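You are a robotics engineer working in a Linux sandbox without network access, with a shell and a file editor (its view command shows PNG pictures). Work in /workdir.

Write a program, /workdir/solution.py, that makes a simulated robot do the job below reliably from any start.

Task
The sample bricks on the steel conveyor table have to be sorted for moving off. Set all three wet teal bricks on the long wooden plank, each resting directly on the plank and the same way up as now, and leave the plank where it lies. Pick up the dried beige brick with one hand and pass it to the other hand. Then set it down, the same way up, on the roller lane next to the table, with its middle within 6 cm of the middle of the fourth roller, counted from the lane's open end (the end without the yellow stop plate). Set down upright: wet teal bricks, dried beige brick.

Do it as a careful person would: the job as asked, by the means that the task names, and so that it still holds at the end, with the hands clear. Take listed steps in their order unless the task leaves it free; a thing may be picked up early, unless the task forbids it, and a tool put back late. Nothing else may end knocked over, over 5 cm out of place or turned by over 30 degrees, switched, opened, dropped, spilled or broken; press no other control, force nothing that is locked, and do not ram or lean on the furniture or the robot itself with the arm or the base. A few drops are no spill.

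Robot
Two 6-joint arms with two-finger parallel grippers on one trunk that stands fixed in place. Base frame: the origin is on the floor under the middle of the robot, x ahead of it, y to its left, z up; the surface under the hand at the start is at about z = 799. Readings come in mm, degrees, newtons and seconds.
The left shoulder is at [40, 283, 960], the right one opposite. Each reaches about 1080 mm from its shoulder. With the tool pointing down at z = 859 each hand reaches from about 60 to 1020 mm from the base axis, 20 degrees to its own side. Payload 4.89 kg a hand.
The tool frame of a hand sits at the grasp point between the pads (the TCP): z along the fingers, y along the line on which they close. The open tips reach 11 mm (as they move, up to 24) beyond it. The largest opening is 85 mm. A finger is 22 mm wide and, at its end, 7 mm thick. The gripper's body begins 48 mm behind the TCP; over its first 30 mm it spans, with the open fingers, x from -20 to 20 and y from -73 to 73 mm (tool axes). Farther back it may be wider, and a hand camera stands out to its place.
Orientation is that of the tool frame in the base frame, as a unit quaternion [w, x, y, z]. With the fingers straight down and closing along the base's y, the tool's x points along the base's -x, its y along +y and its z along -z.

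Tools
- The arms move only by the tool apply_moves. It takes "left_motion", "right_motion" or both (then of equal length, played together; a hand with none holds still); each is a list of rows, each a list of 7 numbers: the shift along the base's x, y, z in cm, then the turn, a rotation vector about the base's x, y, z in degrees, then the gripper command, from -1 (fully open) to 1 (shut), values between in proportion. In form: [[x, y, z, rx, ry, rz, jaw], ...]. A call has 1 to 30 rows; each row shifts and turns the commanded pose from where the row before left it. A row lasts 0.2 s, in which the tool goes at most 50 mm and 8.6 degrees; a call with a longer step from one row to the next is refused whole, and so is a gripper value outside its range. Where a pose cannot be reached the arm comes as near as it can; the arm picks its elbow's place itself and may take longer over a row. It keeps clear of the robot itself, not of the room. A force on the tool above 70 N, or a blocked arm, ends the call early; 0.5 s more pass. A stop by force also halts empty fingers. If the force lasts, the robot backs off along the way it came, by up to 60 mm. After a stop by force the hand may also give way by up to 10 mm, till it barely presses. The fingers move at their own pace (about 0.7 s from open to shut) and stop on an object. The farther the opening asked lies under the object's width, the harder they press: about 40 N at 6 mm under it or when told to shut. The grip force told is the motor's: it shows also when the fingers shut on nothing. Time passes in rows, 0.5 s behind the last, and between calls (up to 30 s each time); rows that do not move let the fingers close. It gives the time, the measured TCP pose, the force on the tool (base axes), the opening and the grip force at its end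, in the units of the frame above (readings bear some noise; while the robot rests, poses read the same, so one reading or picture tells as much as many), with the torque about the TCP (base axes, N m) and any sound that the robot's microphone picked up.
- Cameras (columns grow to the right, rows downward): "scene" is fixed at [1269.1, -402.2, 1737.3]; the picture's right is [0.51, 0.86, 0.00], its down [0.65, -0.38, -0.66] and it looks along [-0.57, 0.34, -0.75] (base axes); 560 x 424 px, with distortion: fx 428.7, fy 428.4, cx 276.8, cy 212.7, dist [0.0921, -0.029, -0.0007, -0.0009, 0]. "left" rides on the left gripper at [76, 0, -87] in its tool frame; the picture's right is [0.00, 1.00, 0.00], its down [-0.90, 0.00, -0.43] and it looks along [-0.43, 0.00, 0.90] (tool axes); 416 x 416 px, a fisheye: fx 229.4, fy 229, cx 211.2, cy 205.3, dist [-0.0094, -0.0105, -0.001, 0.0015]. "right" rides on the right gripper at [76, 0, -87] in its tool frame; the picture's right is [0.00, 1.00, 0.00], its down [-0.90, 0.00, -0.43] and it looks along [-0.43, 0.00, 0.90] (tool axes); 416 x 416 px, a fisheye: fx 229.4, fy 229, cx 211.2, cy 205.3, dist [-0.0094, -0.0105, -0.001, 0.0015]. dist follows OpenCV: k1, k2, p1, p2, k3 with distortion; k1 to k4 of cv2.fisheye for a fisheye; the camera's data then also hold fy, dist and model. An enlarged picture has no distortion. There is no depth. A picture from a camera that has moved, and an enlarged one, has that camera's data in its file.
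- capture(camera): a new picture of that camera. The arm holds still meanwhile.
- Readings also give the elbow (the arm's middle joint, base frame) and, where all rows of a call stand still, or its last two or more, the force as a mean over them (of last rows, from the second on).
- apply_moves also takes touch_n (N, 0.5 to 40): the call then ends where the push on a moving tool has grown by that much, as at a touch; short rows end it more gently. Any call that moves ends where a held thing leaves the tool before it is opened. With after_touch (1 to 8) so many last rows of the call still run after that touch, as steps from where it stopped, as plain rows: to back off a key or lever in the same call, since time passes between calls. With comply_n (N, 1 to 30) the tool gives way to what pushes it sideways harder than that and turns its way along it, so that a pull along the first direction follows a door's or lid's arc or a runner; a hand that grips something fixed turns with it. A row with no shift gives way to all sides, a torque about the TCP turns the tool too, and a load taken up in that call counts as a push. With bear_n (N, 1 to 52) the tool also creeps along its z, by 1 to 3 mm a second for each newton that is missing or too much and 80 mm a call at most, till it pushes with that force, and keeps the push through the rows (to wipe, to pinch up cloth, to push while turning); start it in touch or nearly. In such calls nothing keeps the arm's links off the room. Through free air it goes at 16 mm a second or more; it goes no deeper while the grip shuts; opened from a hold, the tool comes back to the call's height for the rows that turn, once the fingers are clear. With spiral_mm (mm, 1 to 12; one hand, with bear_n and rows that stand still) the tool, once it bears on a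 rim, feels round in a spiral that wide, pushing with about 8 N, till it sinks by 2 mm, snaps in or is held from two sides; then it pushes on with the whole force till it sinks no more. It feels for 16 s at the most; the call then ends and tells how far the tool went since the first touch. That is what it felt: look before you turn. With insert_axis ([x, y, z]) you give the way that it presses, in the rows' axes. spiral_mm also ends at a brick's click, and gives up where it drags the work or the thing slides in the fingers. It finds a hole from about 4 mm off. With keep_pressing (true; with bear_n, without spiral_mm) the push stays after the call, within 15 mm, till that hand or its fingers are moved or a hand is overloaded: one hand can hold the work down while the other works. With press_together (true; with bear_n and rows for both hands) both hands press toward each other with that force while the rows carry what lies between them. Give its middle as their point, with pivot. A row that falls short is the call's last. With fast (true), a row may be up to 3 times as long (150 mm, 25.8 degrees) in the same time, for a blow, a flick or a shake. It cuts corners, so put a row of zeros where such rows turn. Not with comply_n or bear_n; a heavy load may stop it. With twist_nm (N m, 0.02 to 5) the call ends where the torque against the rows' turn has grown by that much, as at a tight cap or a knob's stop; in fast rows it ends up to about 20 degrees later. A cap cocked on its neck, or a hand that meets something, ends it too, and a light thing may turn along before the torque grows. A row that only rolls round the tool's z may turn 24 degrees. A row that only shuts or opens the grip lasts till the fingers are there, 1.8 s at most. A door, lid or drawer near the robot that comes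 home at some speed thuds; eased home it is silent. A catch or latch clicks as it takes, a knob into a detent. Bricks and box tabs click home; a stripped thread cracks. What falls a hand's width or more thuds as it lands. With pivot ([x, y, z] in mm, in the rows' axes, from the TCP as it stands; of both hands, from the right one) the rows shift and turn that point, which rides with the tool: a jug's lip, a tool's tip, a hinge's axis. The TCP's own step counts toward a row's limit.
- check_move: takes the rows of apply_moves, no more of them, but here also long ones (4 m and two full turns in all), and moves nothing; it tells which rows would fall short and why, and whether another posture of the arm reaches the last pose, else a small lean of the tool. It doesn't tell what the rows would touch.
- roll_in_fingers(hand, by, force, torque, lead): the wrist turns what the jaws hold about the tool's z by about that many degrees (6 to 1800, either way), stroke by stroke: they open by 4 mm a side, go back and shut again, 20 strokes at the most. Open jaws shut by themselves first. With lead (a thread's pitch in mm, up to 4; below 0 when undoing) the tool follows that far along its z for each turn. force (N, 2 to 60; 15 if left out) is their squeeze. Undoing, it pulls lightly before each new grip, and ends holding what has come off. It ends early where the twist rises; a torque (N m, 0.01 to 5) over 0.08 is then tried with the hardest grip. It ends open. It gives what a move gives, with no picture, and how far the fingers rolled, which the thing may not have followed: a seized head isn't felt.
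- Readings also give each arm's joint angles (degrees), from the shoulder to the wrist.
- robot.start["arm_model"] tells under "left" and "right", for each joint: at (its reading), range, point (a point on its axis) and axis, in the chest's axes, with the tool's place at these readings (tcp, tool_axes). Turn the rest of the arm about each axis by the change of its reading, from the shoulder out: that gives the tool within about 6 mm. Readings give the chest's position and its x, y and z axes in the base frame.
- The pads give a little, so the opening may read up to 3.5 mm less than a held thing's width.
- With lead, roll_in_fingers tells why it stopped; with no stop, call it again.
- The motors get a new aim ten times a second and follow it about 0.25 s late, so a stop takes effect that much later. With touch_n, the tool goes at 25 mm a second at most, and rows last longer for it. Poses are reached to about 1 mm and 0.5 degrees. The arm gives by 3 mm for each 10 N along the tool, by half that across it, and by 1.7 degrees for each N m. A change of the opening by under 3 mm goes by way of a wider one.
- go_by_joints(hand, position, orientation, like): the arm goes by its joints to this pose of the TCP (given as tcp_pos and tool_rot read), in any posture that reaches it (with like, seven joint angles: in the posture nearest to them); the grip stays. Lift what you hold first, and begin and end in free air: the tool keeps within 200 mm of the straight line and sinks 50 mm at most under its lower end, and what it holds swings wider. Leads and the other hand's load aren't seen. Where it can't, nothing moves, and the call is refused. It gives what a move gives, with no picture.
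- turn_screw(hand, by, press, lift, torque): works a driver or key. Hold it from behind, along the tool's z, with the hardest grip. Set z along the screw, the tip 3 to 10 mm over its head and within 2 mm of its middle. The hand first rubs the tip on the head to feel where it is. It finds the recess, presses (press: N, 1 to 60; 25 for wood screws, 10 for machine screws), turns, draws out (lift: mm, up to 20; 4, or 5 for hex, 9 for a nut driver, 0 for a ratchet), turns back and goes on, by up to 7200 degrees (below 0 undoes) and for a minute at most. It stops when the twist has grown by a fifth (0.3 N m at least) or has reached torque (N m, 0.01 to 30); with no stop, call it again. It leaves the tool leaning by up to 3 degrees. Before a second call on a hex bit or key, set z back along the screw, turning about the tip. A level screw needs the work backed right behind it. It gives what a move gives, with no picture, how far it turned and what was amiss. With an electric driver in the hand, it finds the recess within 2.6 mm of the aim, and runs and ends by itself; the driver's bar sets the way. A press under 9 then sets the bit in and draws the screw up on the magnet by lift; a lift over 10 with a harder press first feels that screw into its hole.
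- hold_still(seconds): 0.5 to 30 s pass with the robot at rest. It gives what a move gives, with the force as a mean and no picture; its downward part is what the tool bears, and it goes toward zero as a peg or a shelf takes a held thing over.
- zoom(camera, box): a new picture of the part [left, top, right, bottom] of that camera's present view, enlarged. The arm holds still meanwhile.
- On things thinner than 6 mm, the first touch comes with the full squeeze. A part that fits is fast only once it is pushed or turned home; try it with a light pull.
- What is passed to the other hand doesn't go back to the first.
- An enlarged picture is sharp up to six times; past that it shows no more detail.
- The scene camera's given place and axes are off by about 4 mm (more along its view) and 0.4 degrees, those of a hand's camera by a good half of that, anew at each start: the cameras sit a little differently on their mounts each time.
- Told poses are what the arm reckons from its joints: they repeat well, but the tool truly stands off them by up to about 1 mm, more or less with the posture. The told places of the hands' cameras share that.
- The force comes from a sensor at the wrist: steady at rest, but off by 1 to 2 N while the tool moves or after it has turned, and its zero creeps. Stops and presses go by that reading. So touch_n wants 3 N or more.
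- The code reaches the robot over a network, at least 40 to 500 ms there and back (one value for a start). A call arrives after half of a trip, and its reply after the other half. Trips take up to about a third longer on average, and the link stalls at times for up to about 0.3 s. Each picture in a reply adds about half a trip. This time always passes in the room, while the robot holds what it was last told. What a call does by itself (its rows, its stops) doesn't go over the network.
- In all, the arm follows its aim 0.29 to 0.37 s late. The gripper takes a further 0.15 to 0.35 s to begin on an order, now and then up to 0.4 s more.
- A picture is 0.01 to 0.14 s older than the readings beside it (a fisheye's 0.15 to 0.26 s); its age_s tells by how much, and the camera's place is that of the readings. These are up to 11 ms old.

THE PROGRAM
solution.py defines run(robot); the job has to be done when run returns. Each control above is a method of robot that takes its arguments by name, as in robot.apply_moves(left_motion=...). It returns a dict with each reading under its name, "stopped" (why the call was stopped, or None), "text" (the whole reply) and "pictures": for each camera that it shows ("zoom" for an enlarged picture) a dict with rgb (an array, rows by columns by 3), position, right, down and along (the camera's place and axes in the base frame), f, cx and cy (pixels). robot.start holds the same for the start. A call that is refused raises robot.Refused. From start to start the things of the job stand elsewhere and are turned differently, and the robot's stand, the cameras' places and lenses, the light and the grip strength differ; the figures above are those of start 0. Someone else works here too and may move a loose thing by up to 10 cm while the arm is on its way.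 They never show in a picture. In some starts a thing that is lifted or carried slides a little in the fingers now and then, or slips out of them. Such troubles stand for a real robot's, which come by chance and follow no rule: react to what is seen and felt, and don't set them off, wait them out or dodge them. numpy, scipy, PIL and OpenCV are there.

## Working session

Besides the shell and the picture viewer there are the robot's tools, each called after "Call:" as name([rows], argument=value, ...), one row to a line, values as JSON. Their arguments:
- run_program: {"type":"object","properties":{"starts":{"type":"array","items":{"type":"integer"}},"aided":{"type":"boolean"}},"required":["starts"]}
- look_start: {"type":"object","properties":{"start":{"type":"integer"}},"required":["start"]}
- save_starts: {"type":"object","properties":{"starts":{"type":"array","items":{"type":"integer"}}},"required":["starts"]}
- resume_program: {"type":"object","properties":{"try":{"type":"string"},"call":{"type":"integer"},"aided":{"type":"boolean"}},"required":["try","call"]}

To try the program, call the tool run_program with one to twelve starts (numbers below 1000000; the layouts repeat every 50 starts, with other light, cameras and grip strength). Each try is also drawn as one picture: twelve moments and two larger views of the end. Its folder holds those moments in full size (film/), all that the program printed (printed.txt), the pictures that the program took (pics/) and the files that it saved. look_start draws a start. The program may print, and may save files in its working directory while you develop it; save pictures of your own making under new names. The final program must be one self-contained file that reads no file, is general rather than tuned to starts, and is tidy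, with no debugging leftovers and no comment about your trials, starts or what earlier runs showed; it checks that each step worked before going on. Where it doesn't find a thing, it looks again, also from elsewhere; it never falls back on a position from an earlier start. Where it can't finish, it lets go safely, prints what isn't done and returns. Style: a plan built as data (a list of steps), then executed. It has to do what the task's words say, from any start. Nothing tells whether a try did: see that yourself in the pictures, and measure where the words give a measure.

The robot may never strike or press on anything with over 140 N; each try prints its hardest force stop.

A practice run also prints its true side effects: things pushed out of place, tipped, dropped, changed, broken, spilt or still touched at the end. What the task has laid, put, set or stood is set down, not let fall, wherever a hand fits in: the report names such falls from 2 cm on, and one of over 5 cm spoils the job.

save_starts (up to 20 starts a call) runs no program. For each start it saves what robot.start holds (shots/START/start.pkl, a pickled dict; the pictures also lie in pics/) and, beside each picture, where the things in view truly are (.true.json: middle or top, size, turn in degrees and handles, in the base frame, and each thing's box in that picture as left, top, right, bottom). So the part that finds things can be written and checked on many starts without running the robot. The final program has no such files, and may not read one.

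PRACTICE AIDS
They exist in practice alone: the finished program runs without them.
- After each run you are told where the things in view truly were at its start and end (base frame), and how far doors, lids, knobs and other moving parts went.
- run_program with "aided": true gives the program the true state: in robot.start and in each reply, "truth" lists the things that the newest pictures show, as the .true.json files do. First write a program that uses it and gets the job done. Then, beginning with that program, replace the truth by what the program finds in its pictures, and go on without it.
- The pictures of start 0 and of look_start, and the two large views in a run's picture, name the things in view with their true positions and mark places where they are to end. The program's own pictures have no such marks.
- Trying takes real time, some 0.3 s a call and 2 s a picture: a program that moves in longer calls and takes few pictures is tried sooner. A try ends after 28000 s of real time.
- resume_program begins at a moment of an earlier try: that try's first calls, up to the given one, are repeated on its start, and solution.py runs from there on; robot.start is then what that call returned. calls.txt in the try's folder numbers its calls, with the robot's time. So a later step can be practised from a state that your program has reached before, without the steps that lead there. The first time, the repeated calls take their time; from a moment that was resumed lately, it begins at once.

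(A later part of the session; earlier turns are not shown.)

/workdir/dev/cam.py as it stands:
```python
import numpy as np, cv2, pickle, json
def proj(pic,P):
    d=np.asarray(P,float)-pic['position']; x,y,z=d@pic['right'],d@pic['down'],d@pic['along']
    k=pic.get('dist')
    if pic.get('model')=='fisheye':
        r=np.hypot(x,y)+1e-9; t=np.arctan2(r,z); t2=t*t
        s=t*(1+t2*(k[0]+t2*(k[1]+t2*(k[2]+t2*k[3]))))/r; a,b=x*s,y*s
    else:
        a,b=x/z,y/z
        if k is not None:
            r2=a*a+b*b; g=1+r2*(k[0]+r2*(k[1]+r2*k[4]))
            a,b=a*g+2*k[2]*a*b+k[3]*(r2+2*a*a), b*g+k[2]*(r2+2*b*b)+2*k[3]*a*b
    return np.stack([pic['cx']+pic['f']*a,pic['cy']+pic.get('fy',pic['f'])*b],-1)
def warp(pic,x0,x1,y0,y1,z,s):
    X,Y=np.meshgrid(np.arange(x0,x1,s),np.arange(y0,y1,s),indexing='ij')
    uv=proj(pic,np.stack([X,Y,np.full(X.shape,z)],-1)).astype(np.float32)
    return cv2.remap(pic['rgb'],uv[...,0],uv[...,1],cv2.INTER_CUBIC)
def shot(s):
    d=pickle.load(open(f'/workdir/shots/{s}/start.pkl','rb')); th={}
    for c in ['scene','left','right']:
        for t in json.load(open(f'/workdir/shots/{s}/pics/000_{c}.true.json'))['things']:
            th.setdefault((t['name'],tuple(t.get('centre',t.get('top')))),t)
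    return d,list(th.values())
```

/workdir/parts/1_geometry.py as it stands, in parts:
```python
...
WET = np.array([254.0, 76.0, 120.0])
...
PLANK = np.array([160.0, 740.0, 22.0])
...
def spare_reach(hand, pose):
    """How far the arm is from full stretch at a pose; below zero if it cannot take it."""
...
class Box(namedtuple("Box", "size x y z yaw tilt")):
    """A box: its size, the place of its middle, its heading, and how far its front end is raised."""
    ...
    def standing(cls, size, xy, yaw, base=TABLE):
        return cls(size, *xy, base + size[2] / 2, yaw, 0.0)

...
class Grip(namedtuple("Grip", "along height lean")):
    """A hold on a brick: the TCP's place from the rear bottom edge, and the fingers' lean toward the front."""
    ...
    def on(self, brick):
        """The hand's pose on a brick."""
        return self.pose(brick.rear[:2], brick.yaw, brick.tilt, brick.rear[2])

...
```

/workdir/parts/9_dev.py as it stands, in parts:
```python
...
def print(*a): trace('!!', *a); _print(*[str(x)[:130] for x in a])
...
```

Call:
run_program(starts=[1,3,57,58,60,61], aided=true)

```text
start 1: the program ran to its end; ended at 308 s after 161 calls; force stops 0; side effects: none; picture: runs/014_start1/film.png
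truly, at the start (base frame, mm): wet brick middle [535.0, 350.0, 860.0], turned 0.0 degrees; wooden plank middle [795.0, 300.0, 811.0], turned 0.0 degrees; wet brick middle [535.0, -10.0, 860.0], turned 0.0 degrees; wet brick middle [549.0, 188.0, 860.0], turned -20.0 degrees; dried brick middle [598.0, 611.0, 856.0], turned 117.0 degrees; roller lane top [570.0, -330.0, 800.0], turned -90.0 degrees; second lane roller middle [519.0, -330.0, 780.0], turned to 0.0 degrees (shut 0.0, open 360.0); first lane roller middle [475.0, -330.0, 780.0], turned to 0.0 degrees (shut 0.0, open 360.0); third lane roller middle [563.0, -330.0, 780.0], turned to 0.0 degrees (shut 0.0, open 360.0); fourth lane roller middle [607.0, -330.0, 780.0], turned to 0.0 degrees (shut 0.0, open 360.0); fifth lane roller middle [651.0, -330.0, 780.0], turned to 0.0 degrees (shut 0.0, open 360.0); sixth lane roller middle [695.0, -330.0, 780.0], turned to 0.0 degrees (shut 0.0, open 360.0); seventh lane roller middle [739.0, -330.0, 780.0], turned to 0.0 degrees (shut 0.0, open 360.0)
truly, at the end (base frame, mm): wet brick middle [775.0, 348.0, 882.0], turned 0.0 degrees; wooden plank middle [795.0, 300.0, 811.0], turned 0.0 degrees; wet brick middle [776.0, 0.0, 882.0], turned 0.0 degrees; wet brick middle [773.0, 210.0, 882.0], turned 0.0 degrees; dried brick middle [611.0, -332.0, 856.0], turned 0.0 degrees; first lane roller middle [475.0, -330.0, 780.0], turned to 0.1 degrees (shut 0.0, open 360.0)
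truly, parts that move: second lane roller turns from 0 (shut) to 360 (open) degrees: 0 at the start, 0 to 0.1 on the way, 0.1 at the end; first lane roller turns from 0 (shut) to 360 (open) degrees: 0 at the start, 0 to 0.1 on the way, 0.1 at the end; third lane roller turns from 0 (shut) to 360 (open) degrees: 0 at the start, 0 to 0.1 on the way, 0.1 at the end; fourth lane roller turns from 0 (shut) to 360 (open) degrees: 0 at the start, 0 to 0.1 on the way, 0.1 at the end; fifth lane roller turns from 0 (shut) to 360 (open) degrees: 0 at the start, 0 to 0.1 on the way, 0.1 at the end; sixth lane roller turns from 0 (shut) to 360 (open) degrees: 0 at the start, 0 to 0.1 on the way, 0.1 at the end; seventh lane roller turns from 0 (shut) to 360 (open) degrees: 0 at the start, 0 to 0.1 on the way, 0.1 at the end; start button slides from 0 (shut) to 5 (open) mm: -0 at the start, -0 to -0 on the way, -0 at the end

start 3: the program ran to its end; ended at 433 s after 199 calls; force stops 0; side effects: none; picture: runs/014_start3/film.png
truly, at the start (base frame, mm): wet brick middle [631.0, 475.0, 860.0], turned 29.0 degrees; wooden plank middle [903.0, 379.0, 811.0], turned 180.0 degrees; wet brick middle [696.0, -64.0, 860.0], turned -10.0 degrees; wet brick middle [683.0, 216.0, 860.0], turned 79.0 degrees; dried brick middle [648.0, 738.0, 856.0], turned 113.0 degrees; roller lane top [620.0, -330.0, 800.0], turned -90.0 degrees; first lane roller middle [525.0, -330.0, 780.0], turned to 0.0 degrees (shut 0.0, open 360.0); second lane roller middle [569.0, -330.0, 780.0], turned to 0.0 degrees (shut 0.0, open 360.0); third lane roller middle [613.0, -330.0, 780.0], turned to 0.0 degrees (shut 0.0, open 360.0); fourth lane roller middle [657.0, -330.0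, 780.0], turned to 0.0 degrees (shut 0.0, open 360.0); fifth lane roller middle [701.0, -330.0, 780.0], turned to 0.0 degrees (shut 0.0, open 360.0); sixth lane roller middle [745.0, -330.0, 780.0], turned to 0.0 degrees (shut 0.0, open 360.0); seventh lane roller middle [789.0, -330.0, 780.0], turned to 0.0 degrees (shut 0.0, open 360.0)
truly, at the end (base frame, mm): wet brick middle [883.0, 435.0, 882.0], turned 0.0 degrees; wooden plank middle [904.0, 379.0, 811.0], turned 180.0 degrees; wet brick middle [883.0, 80.0, 882.0], turned -1.0 degrees; wet brick middle [881.0, 298.0, 882.0], turned 179.0 degrees; dried brick middle [665.0, -332.0, 856.0], turned 0.0 degrees
truly, parts that move: first lane roller turns from 0 (shut) to 360 (open) degrees: 0 at the start, 0 to 0.1 on the way, 0.1 at the end; second lane roller turns from 0 (shut) to 360 (open) degrees: 0 at the start, 0 to 0.1 on the way, 0.1 at the end; third lane roller turns from 0 (shut) to 360 (open) degrees: 0 at the start, 0 to 0.1 on the way, 0.1 at the end; fourth lane roller turns from 0 (shut) to 360 (open) degrees: 0 at the start, 0 to 0.1 on the way, 0.1 at the end; fifth lane roller turns from 0 (shut) to 360 (open) degrees: 0 at the start, 0 to 0.1 on the way, 0.1 at the end; sixth lane roller turns from 0 (shut) to 360 (open) degrees: 0 at the start, 0 to 0.1 on the way, 0.1 at the end; seventh lane roller turns from 0 (shut) to 360 (open) degrees: 0 at the start, 0 to 0.1 on the way, 0.1 at the end; speed dial turns from -60 (shut) to 60 (open) degrees: 0 at the start, 0 to 0 on the way, 0 at the end
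While trying to set the third wet brick on the plank: stopped in row 14 (left hand): the held thing left the tool; the commanded p

start 57: the program ran to its end; ended at 643 s after 276 calls; force stops 0; side effects: none; picture: runs/014_start57/film.png
truly, at the start (base frame, mm): wet brick middle [614.0, 381.0, 860.0], turned -146.0 degrees; wooden plank middle [880.0, 353.0, 811.0], turned 0.0 degrees; wet brick middle [621.0, -67.0, 860.0], turned 14.0 degrees; wet brick middle [655.0, 131.0, 860.0], turned 160.0 degrees; dried brick middle [658.0, 643.0, 856.0], turned 155.0 degrees; roller lane top [620.0, -380.0, 800.0], turned -90.0 degrees; fourth lane roller middle [657.0, -380.0, 780.0], turned to 0.0 degrees (shut 0.0, open 360.0); third lane roller middle [613.0, -380.0, 780.0], turned to 0.0 degrees (shut 0.0, open 360.0); fifth lane roller middle [701.0, -380.0, 780.0], turned to 0.0 degrees (shut 0.0, open 360.0); second lane roller middle [569.0, -380.0, 780.0], turned to 0.0 degrees (shut 0.0, open 360.0); sixth lane roller middle [745.0, -380.0, 780.0], turned to 0.0 degrees (shut 0.0, open 360.0); first lane roller middle [525.0, -380.0, 780.0], turned to 0.0 degrees (shut 0.0, open 360.0); seventh lane roller middle [789.0, -380.0, 780.0], turned to 0.0 degrees (shut 0.0, open 360.0); eighth lane roller middle [833.0, -380.0, 780.0], turned to 0.0 degrees (shut 0.0, open 360.0); ninth lane roller middle [877.0, -380.0, 780.0], turned to 0.0 degrees (shut 0.0, open 360.0); tenth lane roller middle [921.0, -380.0, 780.0], turned to 0.0 degrees (shut 0.0, open 360.0)
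truly, at the end (base frame, mm): wet brick middle [863.0, 309.0, 882.0], turned -179.0 degrees; wooden plank middle [880.0, 353.0, 811.0], turned 0.0 degrees; wet brick middle [759.0, -75.0, 860.0], turned -9.0 degrees; wet brick middle [854.0, 175.0, 882.0], turned 179.0 degrees; dried brick middle [658.0, 643.0, 856.0], turned 155.0 degrees; roller lane top [620.0, -380.0, 800.0], turned -90.0 degrees; first lane roller middle [525.0, -380.0, 780.0], turned to 0.0 degrees (shut 0.0, open 360.0)
truly, parts that move: fourth lane roller turns from 0 (shut) to 360 (open) degrees: 0 at the start, 0 to 0 on the way, 0 at the end; third lane roller turns from 0 (shut) to 360 (open) degrees: 0 at the start, 0 to 0 on the way, 0 at the end; fifth lane roller turns from 0 (shut) to 360 (open) degrees: 0 at the start, 0 to 0 on the way, 0 at the end; second lane roller turns from 0 (shut) to 360 (open) degrees: 0 at the start, 0 to 0 on the way, 0 at the end; sixth lane roller turns from 0 (shut) to 360 (open) degrees: 0 at the start, 0 to 0 on the way, 0 at the end; first lane roller turns from 0 (shut) to 360 (open) degrees: 0 at the start, 0 to 0 on the way, 0 at the end; seventh lane roller turns from 0 (shut) to 360 (open) degrees: 0 at the start, 0 to 0 on the way, 0 at the end; eighth lane roller turns from 0 (shut) to 360 (open) degrees: 0 at the start, 0 to 0 on the way, 0 at the end
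While trying to set the second wet brick on the plank: the brick has slid to the finger tips and needs a new grip
While trying to set the third wet brick on the plank: no way leads to a free place on the plank
While trying to set the third wet brick on the plank: no way leads to a free place on the plank
While trying to set the third wet brick on the plank: no way leads to a free place on the plank
While trying to set the third wet brick on the plank: no way leads to a free place on the plank
While trying to set the third wet brick on the plank: no way leads to a free place on the plank
While trying to set the third wet brick on the plank: no way leads to a free place on the plank
While trying to set the third wet brick on the plank: no way leads to a free place on the plank
While trying to set the third wet brick on the plank: no way leads to a free place on the plank
While trying to set the third wet brick on the plank: no way leads to a free place on the plank
While trying to set the third wet brick on the plank: no way leads to a free place on the plank
While trying to set the third wet brick on the plank: no way leads to a free place on the plank
While trying to set the third wet brick on the plank: no way leads to a free place on the plank
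While trying to set the third wet brick on the plank: no way leads to a free place on the plank
While trying to set the third wet brick on the plank: no way leads to a free place on the plank
While trying to set the third wet brick on the plank: no way leads to a free place on the plank
While trying to set the third wet brick on the plank: no way leads to a free place on the plank
While trying to set the third wet brick on the plank: no way leads to a free place on the plank
While trying to set the third wet brick on the plank: no way leads to a free place on the plank
While trying to set the third wet brick on the plank: no way leads to a free place on the plank
While trying to set the third wet brick on the plank: no way leads to a free place on the plank
While trying to set the third wet brick on the plank: no way leads to a free place on the plank
Not done: set the third wet brick on the plank; pick up the dried brick; pass the dried brick to the other hand; set the dried brick on the

start 58: the program ran to its end; ended at 406 s after 174 calls; force stops 0; side effects: none; picture: runs/014_start58/film.png
truly, at the start (base frame, mm): wet brick middle [547.0, 475.0, 860.0], turned 132.0 degrees; wooden plank middle [817.0, 242.0, 811.0], turned 1.0 degrees; wet brick middle [576.0, 74.0, 860.0], turned 55.0 degrees; wet brick middle [570.0, 287.0, 860.0], turned 0.0 degrees; dried brick middle [691.0, 755.0, 856.0], turned 90.0 degrees; roller lane top [570.0, -380.0, 800.0], turned -90.0 degrees; second lane roller middle [519.0, -380.0, 780.0], turned to 0.0 degrees (shut 0.0, open 360.0); first lane roller middle [475.0, -380.0, 780.0], turned to 0.0 degrees (shut 0.0, open 360.0); third lane roller middle [563.0, -380.0, 780.0], turned to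 0.0 degrees (shut 0.0, open 360.0); fourth lane roller middle [607.0, -380.0, 780.0], turned to 0.0 degrees (shut 0.0, open 360.0); fifth lane roller middle [651.0, -380.0, 780.0], turned to 0.0 degrees (shut 0.0, open 360.0); sixth lane roller middle [695.0, -380.0, 780.0], turned to 0.0 degrees (shut 0.0, open 360.0)
truly, at the end (base frame, mm): wet brick middle [795.0, 539.0, 882.0], turned -180.0 degrees; wooden plank middle [818.0, 242.0, 811.0], turned 1.0 degrees; wet brick middle [800.0, -11.0, 882.0], turned 1.0 degrees; wet brick middle [799.0, 289.0, 882.0], turned 0.0 degrees; dried brick middle [611.0, -380.0, 856.0], turned 0.0 degrees; roller lane top [570.0, -380.0, 800.0], turned -90.0 degrees; first lane roller middle [475.0, -380.0, 780.0], turned to -0.0 degrees (shut 0.0, open 360.0); second lane roller middle [519.0, -380.0, 780.0], turned to -0.0 degrees (shut 0.0, open 360.0)
truly, parts that move: second lane roller turns from 0 (shut) to 360 (open) degrees: 0 at the start, 0 to 0 on the way, -0 at the end; first lane roller turns from 0 (shut) to 360 (open) degrees: 0 at the start, 0 to 0 on the way, -0 at the end; third lane roller turns from 0 (shut) to 360 (open) degrees: 0 at the start, 0 to 0 on the way, -0 at the end; fourth lane roller turns from 0 (shut) to 360 (open) degrees: 0 at the start, 0 to 0 on the way, -0 at the end; fifth lane roller turns from 0 (shut) to 360 (open) degrees: 0 at the start, 0 to 0 on the way, -0 at the end; sixth lane roller turns from 0 (shut) to 360 (open) degrees: 0 at the start, 0 to 0 on the way, -0 at the end; seventh lane roller turns from 0 (shut) to 360 (open) degrees: 0 at the start, 0 to 0 on the way, -0 at the end; eighth lane roller turns from 0 (shut) to 360 (open) degrees: 0 at the start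, 0 to 0 on the way, -0 at the end

start 60: the program ran to its end; ended at 355 s after 189 calls; force stops 0; side effects: none; picture: runs/014_start60/film.png
truly, at the start (base frame, mm): wet brick middle [535.0, 445.0, 860.0], turned 142.0 degrees; wooden plank middle [785.0, 314.0, 811.0], turned -179.0 degrees; wet brick middle [523.0, 5.0, 860.0], turned -175.0 degrees; wet brick middle [539.0, 183.0, 860.0], turned -14.0 degrees; dried brick middle [545.0, 727.0, 856.0], turned -168.0 degrees; roller lane top [520.0, -330.0, 800.0], turned -90.0 degrees; fourth lane roller middle [557.0, -330.0, 780.0], turned to 0.0 degrees (shut 0.0, open 360.0); fifth lane roller middle [601.0, -330.0, 780.0], turned to 0.0 degrees (shut 0.0, open 360.0); third lane roller middle [513.0, -330.0, 780.0], turned to 0.0 degrees (shut 0.0, open 360.0); sixth lane roller middle [645.0, -330.0, 780.0], turned to 0.0 degrees (shut 0.0, open 360.0); second lane roller middle [469.0, -330.0, 780.0], turned to 0.0 degrees (shut 0.0, open 360.0); seventh lane roller middle [689.0, -330.0, 780.0], turned to 0.0 degrees (shut 0.0, open 360.0); first lane roller middle [425.0, -330.0, 780.0], turned to 0.0 degrees (shut 0.0, open 360.0); eighth lane roller middle [733.0, -330.0, 780.0], turned to 0.0 degrees (shut 0.0, open 360.0); ninth lane roller middle [777.0, -330.0, 780.0], turned to 0.0 degrees (shut 0.0, open 360.0); tenth lane roller middle [821.0, -330.0, 780.0], turned to 0.0 degrees (shut 0.0, open 360.0)
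truly, at the end (base frame, mm): wet brick middle [760.0, 528.0, 882.0], turned -180.0 degrees; wooden plank middle [786.0, 314.0, 811.0], turned -179.0 degrees; wet brick middle [772.0, 13.0, 882.0], turned -179.0 degrees; wet brick middle [768.0, 219.0, 882.0], turned 1.0 degrees; dried brick middle [562.0, -331.0, 856.0], turned 0.0 degrees; first lane roller middle [425.0, -330.0, 780.0], turned to 1.2 degrees (shut 0.0, open 360.0); second lane roller middle [469.0, -330.0, 780.0], turned to 1.2 degrees (shut 0.0, open 360.0)
truly, parts that move: fourth lane roller turns from 0 (shut) to 360 (open) degrees: 0 at the start, 0 to 1.3 on the way, 1.2 at the end; fifth lane roller turns from 0 (shut) to 360 (open) degrees: 0 at the start, 0 to 1.3 on the way, 1.2 at the end; third lane roller turns from 0 (shut) to 360 (open) degrees: 0 at the start, 0 to 1.3 on the way, 1.2 at the end; sixth lane roller turns from 0 (shut) to 360 (open) degrees: 0 at the start, 0 to 1.3 on the way, 1.2 at the end; second lane roller turns from 0 (shut) to 360 (open) degrees: 0 at the start, 0 to 1.3 on the way, 1.2 at the end; seventh lane roller turns from 0 (shut) to 360 (open) degrees: 0 at the start, 0 to 1.3 on the way, 1.2 at the end; first lane roller turns from 0 (shut) to 360 (open) degrees: 0 at the start, 0 to 1.3 on the way, 1.2 at the end; eighth lane roller turns from 0 (shut) to 360 (open) degrees: 0 at the start, 0 to 1.3 on the way, 1.2 at the end
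While trying to set the third wet brick on the plank: stopped in row 9 (left hand): the held thing left the tool; the commanded po

start 61: the program ran to its end; ended at 316 s after 172 calls; force stops 1, the hardest at 70 N; side effects: none; picture: runs/014_start61/film.png
truly, at the start (base frame, mm): wet brick middle [641.0, 384.0, 860.0], turned 165.0 degrees; wooden plank middle [937.0, 374.0, 811.0], turned 1.0 degrees; wet brick middle [615.0, -1.0, 860.0], turned 134.0 degrees; wet brick middle [663.0, 170.0, 860.0], turned 0.0 degrees; dried brick middle [580.0, 721.0, 856.0], turned -5.0 degrees; roller lane top [570.0, -330.0, 800.0], turned -90.0 degrees; fifth lane roller middle [651.0, -330.0, 780.0], turned to 0.0 degrees (shut 0.0, open 360.0); fourth lane roller middle [607.0, -330.0, 780.0], turned to 0.0 degrees (shut 0.0, open 360.0); sixth lane roller middle [695.0, -330.0, 780.0], turned to 0.0 degrees (shut 0.0, open 360.0); third lane roller middle [563.0, -330.0, 780.0], turned to 0.0 degrees (shut 0.0, open 360.0); seventh lane roller middle [739.0, -330.0, 780.0], turned to 0.0 degrees (shut 0.0, open 360.0); second lane roller middle [519.0, -330.0, 780.0], turned to 0.0 degrees (shut 0.0, open 360.0); eighth lane roller middle [783.0, -330.0, 780.0], turned to 0.0 degrees (shut 0.0, open 360.0); first lane roller middle [475.0, -330.0, 780.0], turned to 0.0 degrees (shut 0.0, open 360.0); ninth lane roller middle [827.0, -330.0, 780.0], turned to 0.0 degrees (shut 0.0, open 360.0); tenth lane roller middle [871.0, -330.0, 780.0], turned to 0.0 degrees (shut 0.0, open 360.0)
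truly, at the end (base frame, mm): wet brick middle [913.0, 430.0, 882.0], turned -178.0 degrees; wooden plank middle [938.0, 374.0, 811.0], turned 1.0 degrees; wet brick middle [920.0, 88.0, 882.0], turned -179.0 degrees; wet brick middle [923.0, 210.0, 882.0], turned 1.0 degrees; dried brick middle [616.0, -329.0, 856.0], turned 180.0 degrees; first lane roller middle [475.0, -330.0, 780.0], turned to 0.0 degrees (shut 0.0, open 360.0)
truly, parts that move: fifth lane roller turns from 0 (shut) to 360 (open) degrees: 0 at the start, 0 to 0 on the way, 0 at the end; fourth lane roller turns from 0 (shut) to 360 (open) degrees: 0 at the start, 0 to 0 on the way, 0 at the end; sixth lane roller turns from 0 (shut) to 360 (open) degrees: 0 at the start, 0 to 0 on the way, 0 at the end; third lane roller turns from 0 (shut) to 360 (open) degrees: 0 at the start, 0 to 0 on the way, 0 at the end; seventh lane roller turns from 0 (shut) to 360 (open) degrees: 0 at the start, 0 to 0 on the way, 0 at the end; second lane roller turns from 0 (shut) to 360 (open) degrees: 0 at the start, 0 to 0 on the way, 0 at the end; eighth lane roller turns from 0 (shut) to 360 (open) degrees: 0 at the start, 0 to 0 on the way, 0 at the end; first lane roller turns from 0 (shut) to 360 (open) degrees: 0 at the start, 0 to 0 on the way, 0 at the end
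```

```bash
cd /workdir; grep -v relax runs/014_start57/trace.txt | cut -c1-210 | head -64
```

```text
['stopped', 'text', 'taken', 'truth', 'pictures']
13 survey [614.3 380.5 860. ] y34 e1 | [620.6 -69.4 860. ] y13 e2 | [655.  129.4 860. ] y-20 e2 | [659.1 643.4 856.5] y-25 e1 | [882.5 352.  811. ] y-0 e3 r4 [ 660. -384.]
   plan ['c392 y129 -20>-178 n4 o66 l12', 'c456 y381 34>-42 n5 o66 l12', 'c1274 y-69 13>-300 n12 o66 l22']
39 close_on l [737 101 895 -20   0   0] F [ 0 -4  0] w 76.0 g 44 | [655 131 860] y160 t0 in [-88   1 -35] 
43 load_wet l [710 112 937 -20   0 -14] F [  3  -2 -22] w 76.0 g 43 | [637 139 885] y160 t12 in [-88   0 -33] 
46 load_wet l [708 176 946  -1   0 -14] F [ -2  -2 -27] w 76.0 g 43 | [633 177 889] y179 t14 in [-87   0 -37] 
   grip left [208.7  90.9  -3.5]  true [213.9  96.8  -0.1]
54 load_wet l [885 174 977   0   0 -22] F [ -2  -2 -29] w 76.0 g 44 | [820 175 907] y180 t24 in [-86   0 -41] 
58 load_wet l [940 174 921  -1   0 -12] F [ -7   0 -15] w 76.0 g 44 | [854 175 882] y179 t0 in [-92   0 -20] 
79 survey [855.1 173.6 882. ] y-1 e2 | [614.2 380.6 860. ] y34 e0 | [620.4 -69.6 860. ] y13 e3 | [659.1 643.4 856.5] y-25 e1 | [882.7 352.  811. ] y-0 e3 r4 [ 660. -384.]
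   plan ['c1402 y-70 13>-300 n13 o72 l26', 'c456 y381 34>-44 n4 o66 l12']
101 close_on l [694 -49 895  14   0   0] F [ 2 -2  0] w 76.0 g 43 | [621 -67 860] y14 t0 in [-75   0 -35] 
105 load_wet l [665 -56 935  14   0 -13] F [  6   1 -24] w 76.0 g 43 | [604 -71 867] y14 t3 in [-77   0 -52] 
111 load_wet l [820 -88 946  -9   0 -14] F [  2   6 -24] w 76.0 g 43 | [761 -78 873] y-9 t6 in [-76   0 -56] 
   grip left [188.4 122.2   7.7]  true [193.9 126.6   8.2]
!! While trying to set the second wet brick on the plank: the brick has slid to the finger tips and needs a new grip
141 survey [855.3 173.4 882. ] y-1 e2 | [614.3 380.7 860. ] y34 e0 | [758.7 -78.2 860. ] y-9 e3 | [659.1 643.3 856.5] y-25 e1 | [882.5 351.3 811. ] y-0 e3 r4 [ 660. -384.]
   plan ['c455 y381 34>-44 n3 o66 l12']
162 close_on l [686 429 895  34   0   0] F [-4  0  1] w 76.0 g 44 | [614 381 860] y-146 t0 in [-87   0 -35] 
166 load_wet l [663 413 940  33   0 -14] F [  2   4 -22] w 76.0 g 44 | [599 370 886] y-146 t13 in [-87   0 -34] 
170 load_wet l [694 311 954  -1   0 -14] F [  4   5 -17] w 76.0 g 43 | [621 312 894] y179 t17 in [-85   0 -40] 
   grip left [217.2  95.2  -1.7]  true [214.2  95.8  -2.8]
178 load_wet l [889 307 974   0   0 -23] F [ -3   5 -26] w 76.0 g 44 | [824 307 905] y180 t23 in [-87   0 -38] 
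182 load_wet l [949 309 921   0   0 -12] F [ -9   4 -18] w 76.0 g 44 | [863 309 882] y-180 t0 in [-92   1 -21] 
204 survey [855.3 173.4 882. ] y-1 e2 | [864.7 308.  882. ] y1 e2 | [758.8 -78.2 860. ] y-9 e3 | [659.3 643.6 856.5] y-25 e1 | [883.  351.5 811. ] y-0 e3 r4 [ 660. -384.]
   plan []
!! While trying to set the third wet brick on the plank: no way leads to a free place on the plank
225 survey [855.3 173.3 882. ] y-1 e2 | [864.6 307.9 882. ] y1 e2 | [758.6 -78.3 860. ] y-9 e3 | [659.1 643.4 856.5] y-25 e1 | [882.8 351.3 811. ] y-0 e3 r4 [ 660. -384.]
   plan []
!! While trying to set the third wet brick on the plank: no way leads to a free place on the plank
247 survey [855.2 173.2 882. ] y-1 e2 | [864.6 307.9 882. ] y1 e2 | [758.5 -78.4 860. ] y-9 e3 | [659.3 643.3 856.5] y-25 e1 | [882.8 351.2 811. ] y-0 e3 r4 [ 660. -384.]
   plan []
!! While trying to set the third wet brick on the plank: no way leads to a free place on the plank
268 survey [855.2 173.2 882. ] y-1 e2 | [864.7 307.8 882. ] y1 e2 | [758.6 -78.5 860. ] y-9 e3 | [658.9 643.5 856.5] y-25 e1 | [882.8 351.2 811. ] y-0 e3 r4 [ 660. -384.]
   plan []
!! While trying to set the third wet brick on the plank: no way leads to a free place on the plank
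289 survey [855.4 173.4 882. ] y-1 e2 | [864.8 308.  882. ] y1 e2 | [758.7 -78.3 860. ] y-9 e3 | [659.1 643.4 856.5] y-25 e1 | [883.  351.4 811. ] y-0 e3 r4 [ 660. -384.]
   plan []
!! While trying to set the third wet brick on the plank: no way leads to a free place on the plank
312 survey [855.4 173.4 882. ] y-1 e2 | [864.8 308.1 882. ] y1 e2 | [758.8 -78.2 860. ] y-9 e3 | [659.3 643.5 856.5] y-25 e2 | [883.  351.3 811. ] y-0 e3 r4 [ 660. -384.]
   plan []
!! While trying to set the third wet brick on the plank: no way leads to a free place on the plank
333 survey [855.3 173.4 882. ] y-1 e2 | [864.7 308.  882. ] y0 e2 | [758.8 -78.3 860. ] y-9 e3 | [659.2 643.6 856.5] y-25 e1 | [883.  351.3 811. ] y-0 e3 r4 [ 660. -384.]
   plan []
!! While trying to set the third wet brick on the plank: no way leads to a free place on the plank
355 survey [855.4 173.3 882. ] y-1 e2 | [864.8 307.9 882. ] y1 e2 | [758.8 -78.5 860. ] y-9 e3 | [659.3 643.6 856.5] y-25 e1 | [882.9 351.3 811. ] y-0 e3 r4 [ 660. -384.]
   plan []
!! While trying to set the third wet brick on the plank: no way leads to a free place on the plank
378 survey [855.3 173.3 882. ] y-1 e2 | [864.7 307.9 882. ] y0 e2 | [758.8 -78.4 860. ] y-9 e3 | [659.1 643.5 856.5] y-25 e1 | [882.8 351.1 811. ] y-0 e3 r4 [ 660. -384.]
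   plan []
!! While trying to set the third wet brick on the plank: no way leads to a free place on the plank
400 survey [855.5 173.3 882. ] y-1 e2 | [864.8 307.9 882. ] y1 e2 | [758.9 -78.4 860. ] y-9 e3 | [659.1 643.7 856.5] y-25 e1 | [882.9 351.2 811. ] y-0 e3 r4 [ 660. -384.]
   plan []
!! While trying to set the third wet brick on the plank: no way leads to a free place on the plank
422 survey [855.4 173.2 882. ] y-1 e2 | [864.7 307.9 882. ] y1 e2 | [758.9 -78.5 860. ] y-9 e3 | [659.1 643.6 856.5] y-25 e1 | [882.8 351.1 811. ] y-0 e3 r4 [ 660. -384.]
   plan []
!! While trying to set the third wet brick on the plank: no way leads to a free place on the plank
444 survey [855.3 173.  882. ] y-1 e2 | [864.8 307.7 882. ] y1 e2 | [758.7 -78.6 860. ] y-9 e4 | [659.2 643.3 856.5] y-25 e1 | [882.9 350.9 811. ] y-0 e4 r4 [ 660. -384.]
   plan []
!! While trying to set the third wet brick on the plank: no way leads to a free place on the plank
466 survey [855.5 173.2 882. ] y-1 e2 | [864.9 307.9 882. ] y0 e2 | [758.8 -78.5 860. ] y-9 e3 | [659.4 643.4 856.5] y-25 e2 | [882.9 351.2 811. ] y-0 e3 r4 [ 660. -384.]
   plan []
!! While trying to set the third wet brick on the plank: no way leads to a free place on the plank
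488 survey [855.6 173.3 882. ] y-1 e2 | [865.1 307.9 882. ] y0 e2 | [759.  -78.3 860. ] y-9 e3 | [659.3 643.7 856.5] y-25 e2 | [883.2 351.2 811. ] y-0 e4 r4 [ 660. -384.]
```

```bash
cd /workdir; for s in 3 60; do echo == $s; grep -v relax runs/014_start$s/trace.txt | cut -c1-190 | grep -B12 -A10 '^!!'; done
```

```text
== 3
109 load_wet l [766  99 946 -67   0 -14] F [  0  -7 -19] w 76.0 g 21 | [737 167 889] y113 t14 in [-85   0 -38] 
   grip left [215.4 101.1   0.8]  true [212.3  98.    0.2]
116 load_wet l [818 198 950 -33   0 -15] F [  2 -10 -18] w 76.0 g 21 | [757 238 889] y146 t14 in [-86   0 -40] 
   grip left [214.  102.9   1.2]  true [212.2 101.3   0.9]
122 load_wet l [843 300 950   0   0 -15] F [ -1 -10 -21] w 76.0 g 21 | [770 300 887] y179 t13 in [-87  -1 -42] 
   grip left [211.5 104.3   2.5]  true [212.6 104.5   1.9]
127 load_wet l [904 299 983   0   0 -27] F [ -8 -10 -28] w 76.0 g 21 | [844 299 906] y179 t24 in [-88   0 -42] 
132 load_wet l [966 299 932   0   0 -13] F [-10 -10 -20] w 76.0 g 21 | [880 299 883] y179 t1 in [-94   0 -29] 
155 survey [880.8 299.6 882. ] y-1 e2 | [882.9 436.4 882. ] y-0 e1 | [695.7 -64.3 860. ] y-10 e0 | [646.9 739.6 856.5] y-67 e2 | [904.  379.9 811. ] y-0 e1 r4 [ 664. -332.]
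   plan ['c1010 y-64 -10>-294 n12 o66 l22']
177 close_on l [780 -78 895 -10   0   0] F [-3 -3  2] w 76.0 g 21 | [696 -64 860] y-10 t0 in [-85  -1 -35] 
181 load_wet l [753 -72 951  -9   0 -14] F [-1 -1 -1] w 0.0 g 15 | [682 -59 860] y-9 t0 in [-92   1 -71] STOP stopped in row 14 (left hand): the held thing left the tool; the commanded pose 
!! While trying to set the third wet brick on the plank: stopped in row 14 (left hand): the held thing left the tool; the commanded pose is now the measured one
198 survey [880.9 299.6 882. ] y-1 e2 | [883.  436.3 882. ] y-0 e1 | [682.  -59.6 860. ] y-9 e1 | [647.  739.4 856.5] y-67 e2 | [903.9 379.7 811. ] y-0 e1 r4 [ 664. -332.]
   plan ['c988 y-60 -9>-302 n10 o66 l22']
221 close_on l [767 -72 896  -9   0   0] F [ 0 -5  1] w 76.0 g 20 | [682 -59 860] y-9 t0 in [-86   0 -36] 
224 load_wet l [736 -64 943  -8   0 -13] F [ -4  -1 -26] w 76.0 g 21 | [663 -54 887] y-8 t13 in [-85  -1 -37] 
230 load_wet l [670  63 947  30   0 -14] F [  1  -5 -22] w 76.0 g 21 | [606  26 888] y30 t14 in [-86   0 -39] 
   grip left [214.   95.5  -0.5]  true [212.3 100.7   1.3]
237 load_wet l [708 142 946  35   0 -14] F [  1  -4 -22] w 76.0 g 21 | [647  98 886] y35 t12 in [-87   0 -41] 
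   grip left [212.9 103.3   1.7]  true [213.  103.5   1.6]
244 load_wet l [830  80 952   0   0 -16] F [  1  -3 -23] w 76.0 g 21 | [757  80 887] y0 t13 in [-88   0 -42] 
   grip left [213.5 107.2   3.1]  true [212.9 106.4   2.9]
== 60
   plan ['c421 y446 -38>215 n3 o66 l0', 'c349 y183 -14>-95 n3 o66 l0']
88 close_on l [604 392 894 -38   0   0] F [-2 -4  1] w 76.0 g 38 | [535 445 860] y142 t0 in [-88   0 -34] 
92 load_wet l [582 410 941 -38   0 -14] F [ -2  -1 -24] w 76.0 g 37 | [521 457 887] y142 t13 in [-87   0 -34] 
96 load_wet l [620 525 945   1   0 -14] F [  2  -2 -22] w 76.0 g 37 | [544 524 889] y-179 t14 in [-88   0 -36] 
   grip left [213.6  93.6  -0.6]  true [214.5  96.1   0.1]
102 load_wet l [786 528 978   1   0 -24] F [ -2  -3 -29] w 76.0 g 38 | [722 527 908] y-179 t25 in [-87   0 -38] 
107 load_wet l [846 528 921   0   0   0] F [ -5   1 -16] w 76.0 g 38 | [759 528 883] y-180 t1 in [-87   1 -38] 
128 survey [760.6 528.2 882. ] y0 e1 | [771.4  11.4 882. ] y1 e2 | [538.4 181.9 860. ] y-14 e1 | [545.6 727.8 856.5] y12 e1 | [784.6 313.1 811. ] y1 e2 r4 [ 564. -332.]
   plan ['c350 y182 -14>-95 n3 o66 l0']
145 close_on l [624 162 895 -14   0   0] F [2 4 0] w 76.0 g 38 | [539 183 860] y-14 t0 in [-87   0 -35] 
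149 load_wet l [594 169 940 -14   0 -14] F [ -1   3 -23] w 76.0 g 38 | [520 188 887] y-14 t13 in [-87   1 -33] 
152 load_wet l [600 215 952   1   0 -14] F [ 1 -1 -1] w 0.0 g 30 | [534 210 860] y-2 t0 in [-87  -4 -72] STOP stopped in row 9 (left hand): the held thing left the tool; the commanded pose i
!! While trying to set the third wet brick on the plank: stopped in row 9 (left hand): the held thing left the tool; the commanded pose is now the measured one
167 survey [533.9 209.3 860. ] y-2 e1 | [760.7 527.7 882. ] y0 e1 | [771.5  11.6 882. ] y1 e1 | [546.  727.3 856.5] y12 e1 | [784.8 312.7 811. ] y1 e2 r4 [ 564. -332.]
   plan ['c310 y209 -2>-94 n3 o66 l0']
185 close_on l [622 207 895  -2   0   0] F [-1 -4  0] w 76.0 g 38 | [535 210 860] y-2 t0 in [-87   0 -35] 
189 load_wet l [591 209 940  -2   0 -13] F [  2  -4 -24] w 76.0 g 38 | [514 211 887] y-2 t13 in [-88   0 -33] 
190 load_wet l [591 216 944   1   0 -14] F [ -3   0 -24] w 76.0 g 37 | [515 216 889] y1 t14 in [-87   0 -35] 
   grip left [215.3  92.6  -0.8]  true [214.3  94.4  -0.1]
197 load_wet l [796 220 980   1   0 -24] F [ -2  -3 -28] w 76.0 g 38 | [732 218 909] y1 t26 in [-87  -1 -39] 
202 load_wet l [854 220 922   1   0   0] F [  2  -2 -12] w 76.0 g 38 | [768 219 883] y1 t1 in [-86   0 -39] 
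223 survey [771.6  11.7 882. ] y1 e1 | [760.9 528.2 882. ] y0 e1 | [768.5 218.3 882. ] y1 e1 | [545.9 727.8 856.5] y12 e1 | [786.1 313.3 811. ] y1 e1 r4 [ 564. -332.]
240 close_on l [526 723 894  12   0 -27] F [ 0 -2  0] w 71.5 g 38 | [545 727 856] y-168 t0 in [  0   0 -43] 
```

View /workdir/runs/014_start57/film.png

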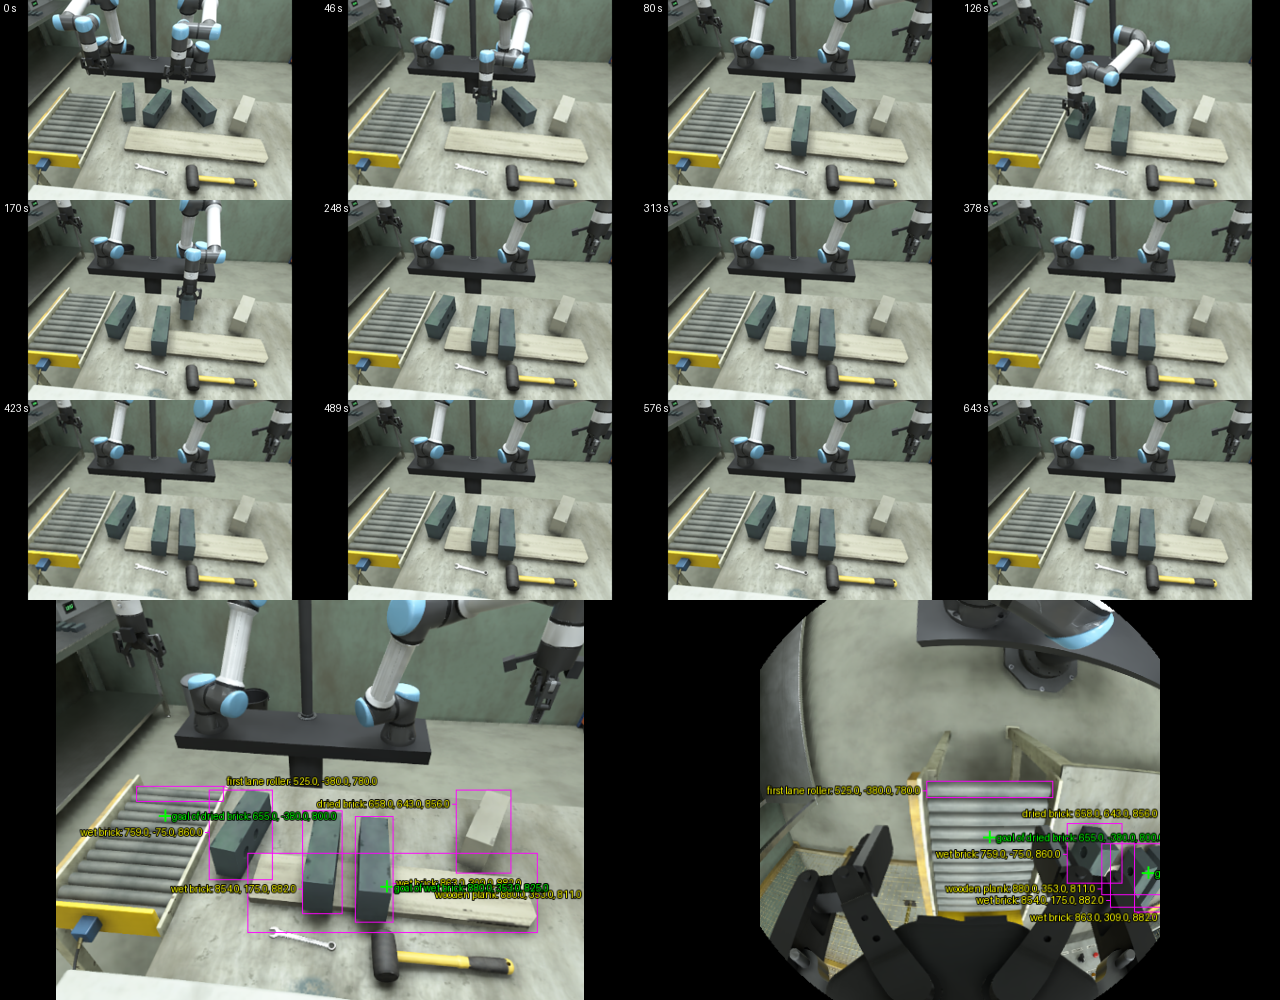

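```bash
cd /workdir/dev; cat plantest2.py; cat > p3.py <<'E'
import time
exec(''.join(open('/workdir/parts/'+f).read() for f in('1_geometry.py','2_planner.py')))
plank=Box.standing(PLANK,[882.8,351.3],0.); b=Box.standing(WET,[758.7,-78.3],-9.)
for off in (85,72,60,52):
    print(off,[float(spare_reach('left',Grip(127+off,95,l).on(b)).round()) for l in (0,7,14,21,28)])
E
python3 p3.py
```

```text
import sys,time; sys.path.insert(0,'/workdir/dev')
exec(open('/workdir/parts/1_geometry.py').read()+open('/workdir/parts/2_planner.py').read())
from cam import shot
np.set_printoptions(precision=0,suppress=True,linewidth=200)
def layout(s):
    d,tr=shot(s)
    f=lambda n,sz:[Box.standing(sz,t['centre'][:2],wrap(t['yaw'],90)) for t in tr if t['name']==n]
    r4=[t for t in tr if t['name']=='fourth lane roller'][0]['centre']
    return f('wet brick',WET),f('dried brick',DRY)[0],f('wooden plank',PLANK)[0],r4
def setup(wet,dry,plank,r4):
    C=np.vstack([t.corners[:,:2] for t in wet+[dry,plank]]); area=np.array([C.min(0)-3,C.max(0)]); area[0,0]=min(area[0,0],r4[0]-152)
    return [dry,Box.standing(np.array([540,360,30.]),(r4[0]+110,r4[1]),0)],area
def simulate(wet,dry,plank,r4,rng):
    """replan after each haul, with landing noise"""
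    blocks,area=setup(wet,dry,plank,r4); wet=list(wet); loaded=[]; out=[]
    while wet:
        P=plan_hauls(wet,loaded,plank,blocks,area)
        if not P: break
        h=P[0]; out.append(h); wet=[w._replace(x=w.x+rng.normal(0,1),y=w.y+rng.normal(0,1),yaw=w.yaw+rng.normal(0,.3)) for w in wet if np.linalg.norm(w.xy-h.brick.xy)>1]
        loaded.append(h.end._replace(y=h.end.y+rng.normal(0,3)))
    return out
if __name__=='__main__':
  rng=np.random.default_rng(0)
  for s in range(30):
    t0=time.time(); L=layout(s); P=simulate(*L,rng)
    print(s,len(P),[f"c{p.cost:.0f} {p.brick.yaw:.0f}>{p.place:.0f} n{len(p.route)} o{p.overhang} l{p.lean}" for p in P],'%.1fs'%(time.time()-t0),flush=True)
85 [-27.0, 1.0, 29.0, 54.0, 77.0]
72 [-15.0, 13.0, 40.0, 66.0, 89.0]
60 [-5.0, 24.0, 51.0, 77.0, 99.0]
52 [2.0, 31.0, 58.0, 84.0, 106.0]
```

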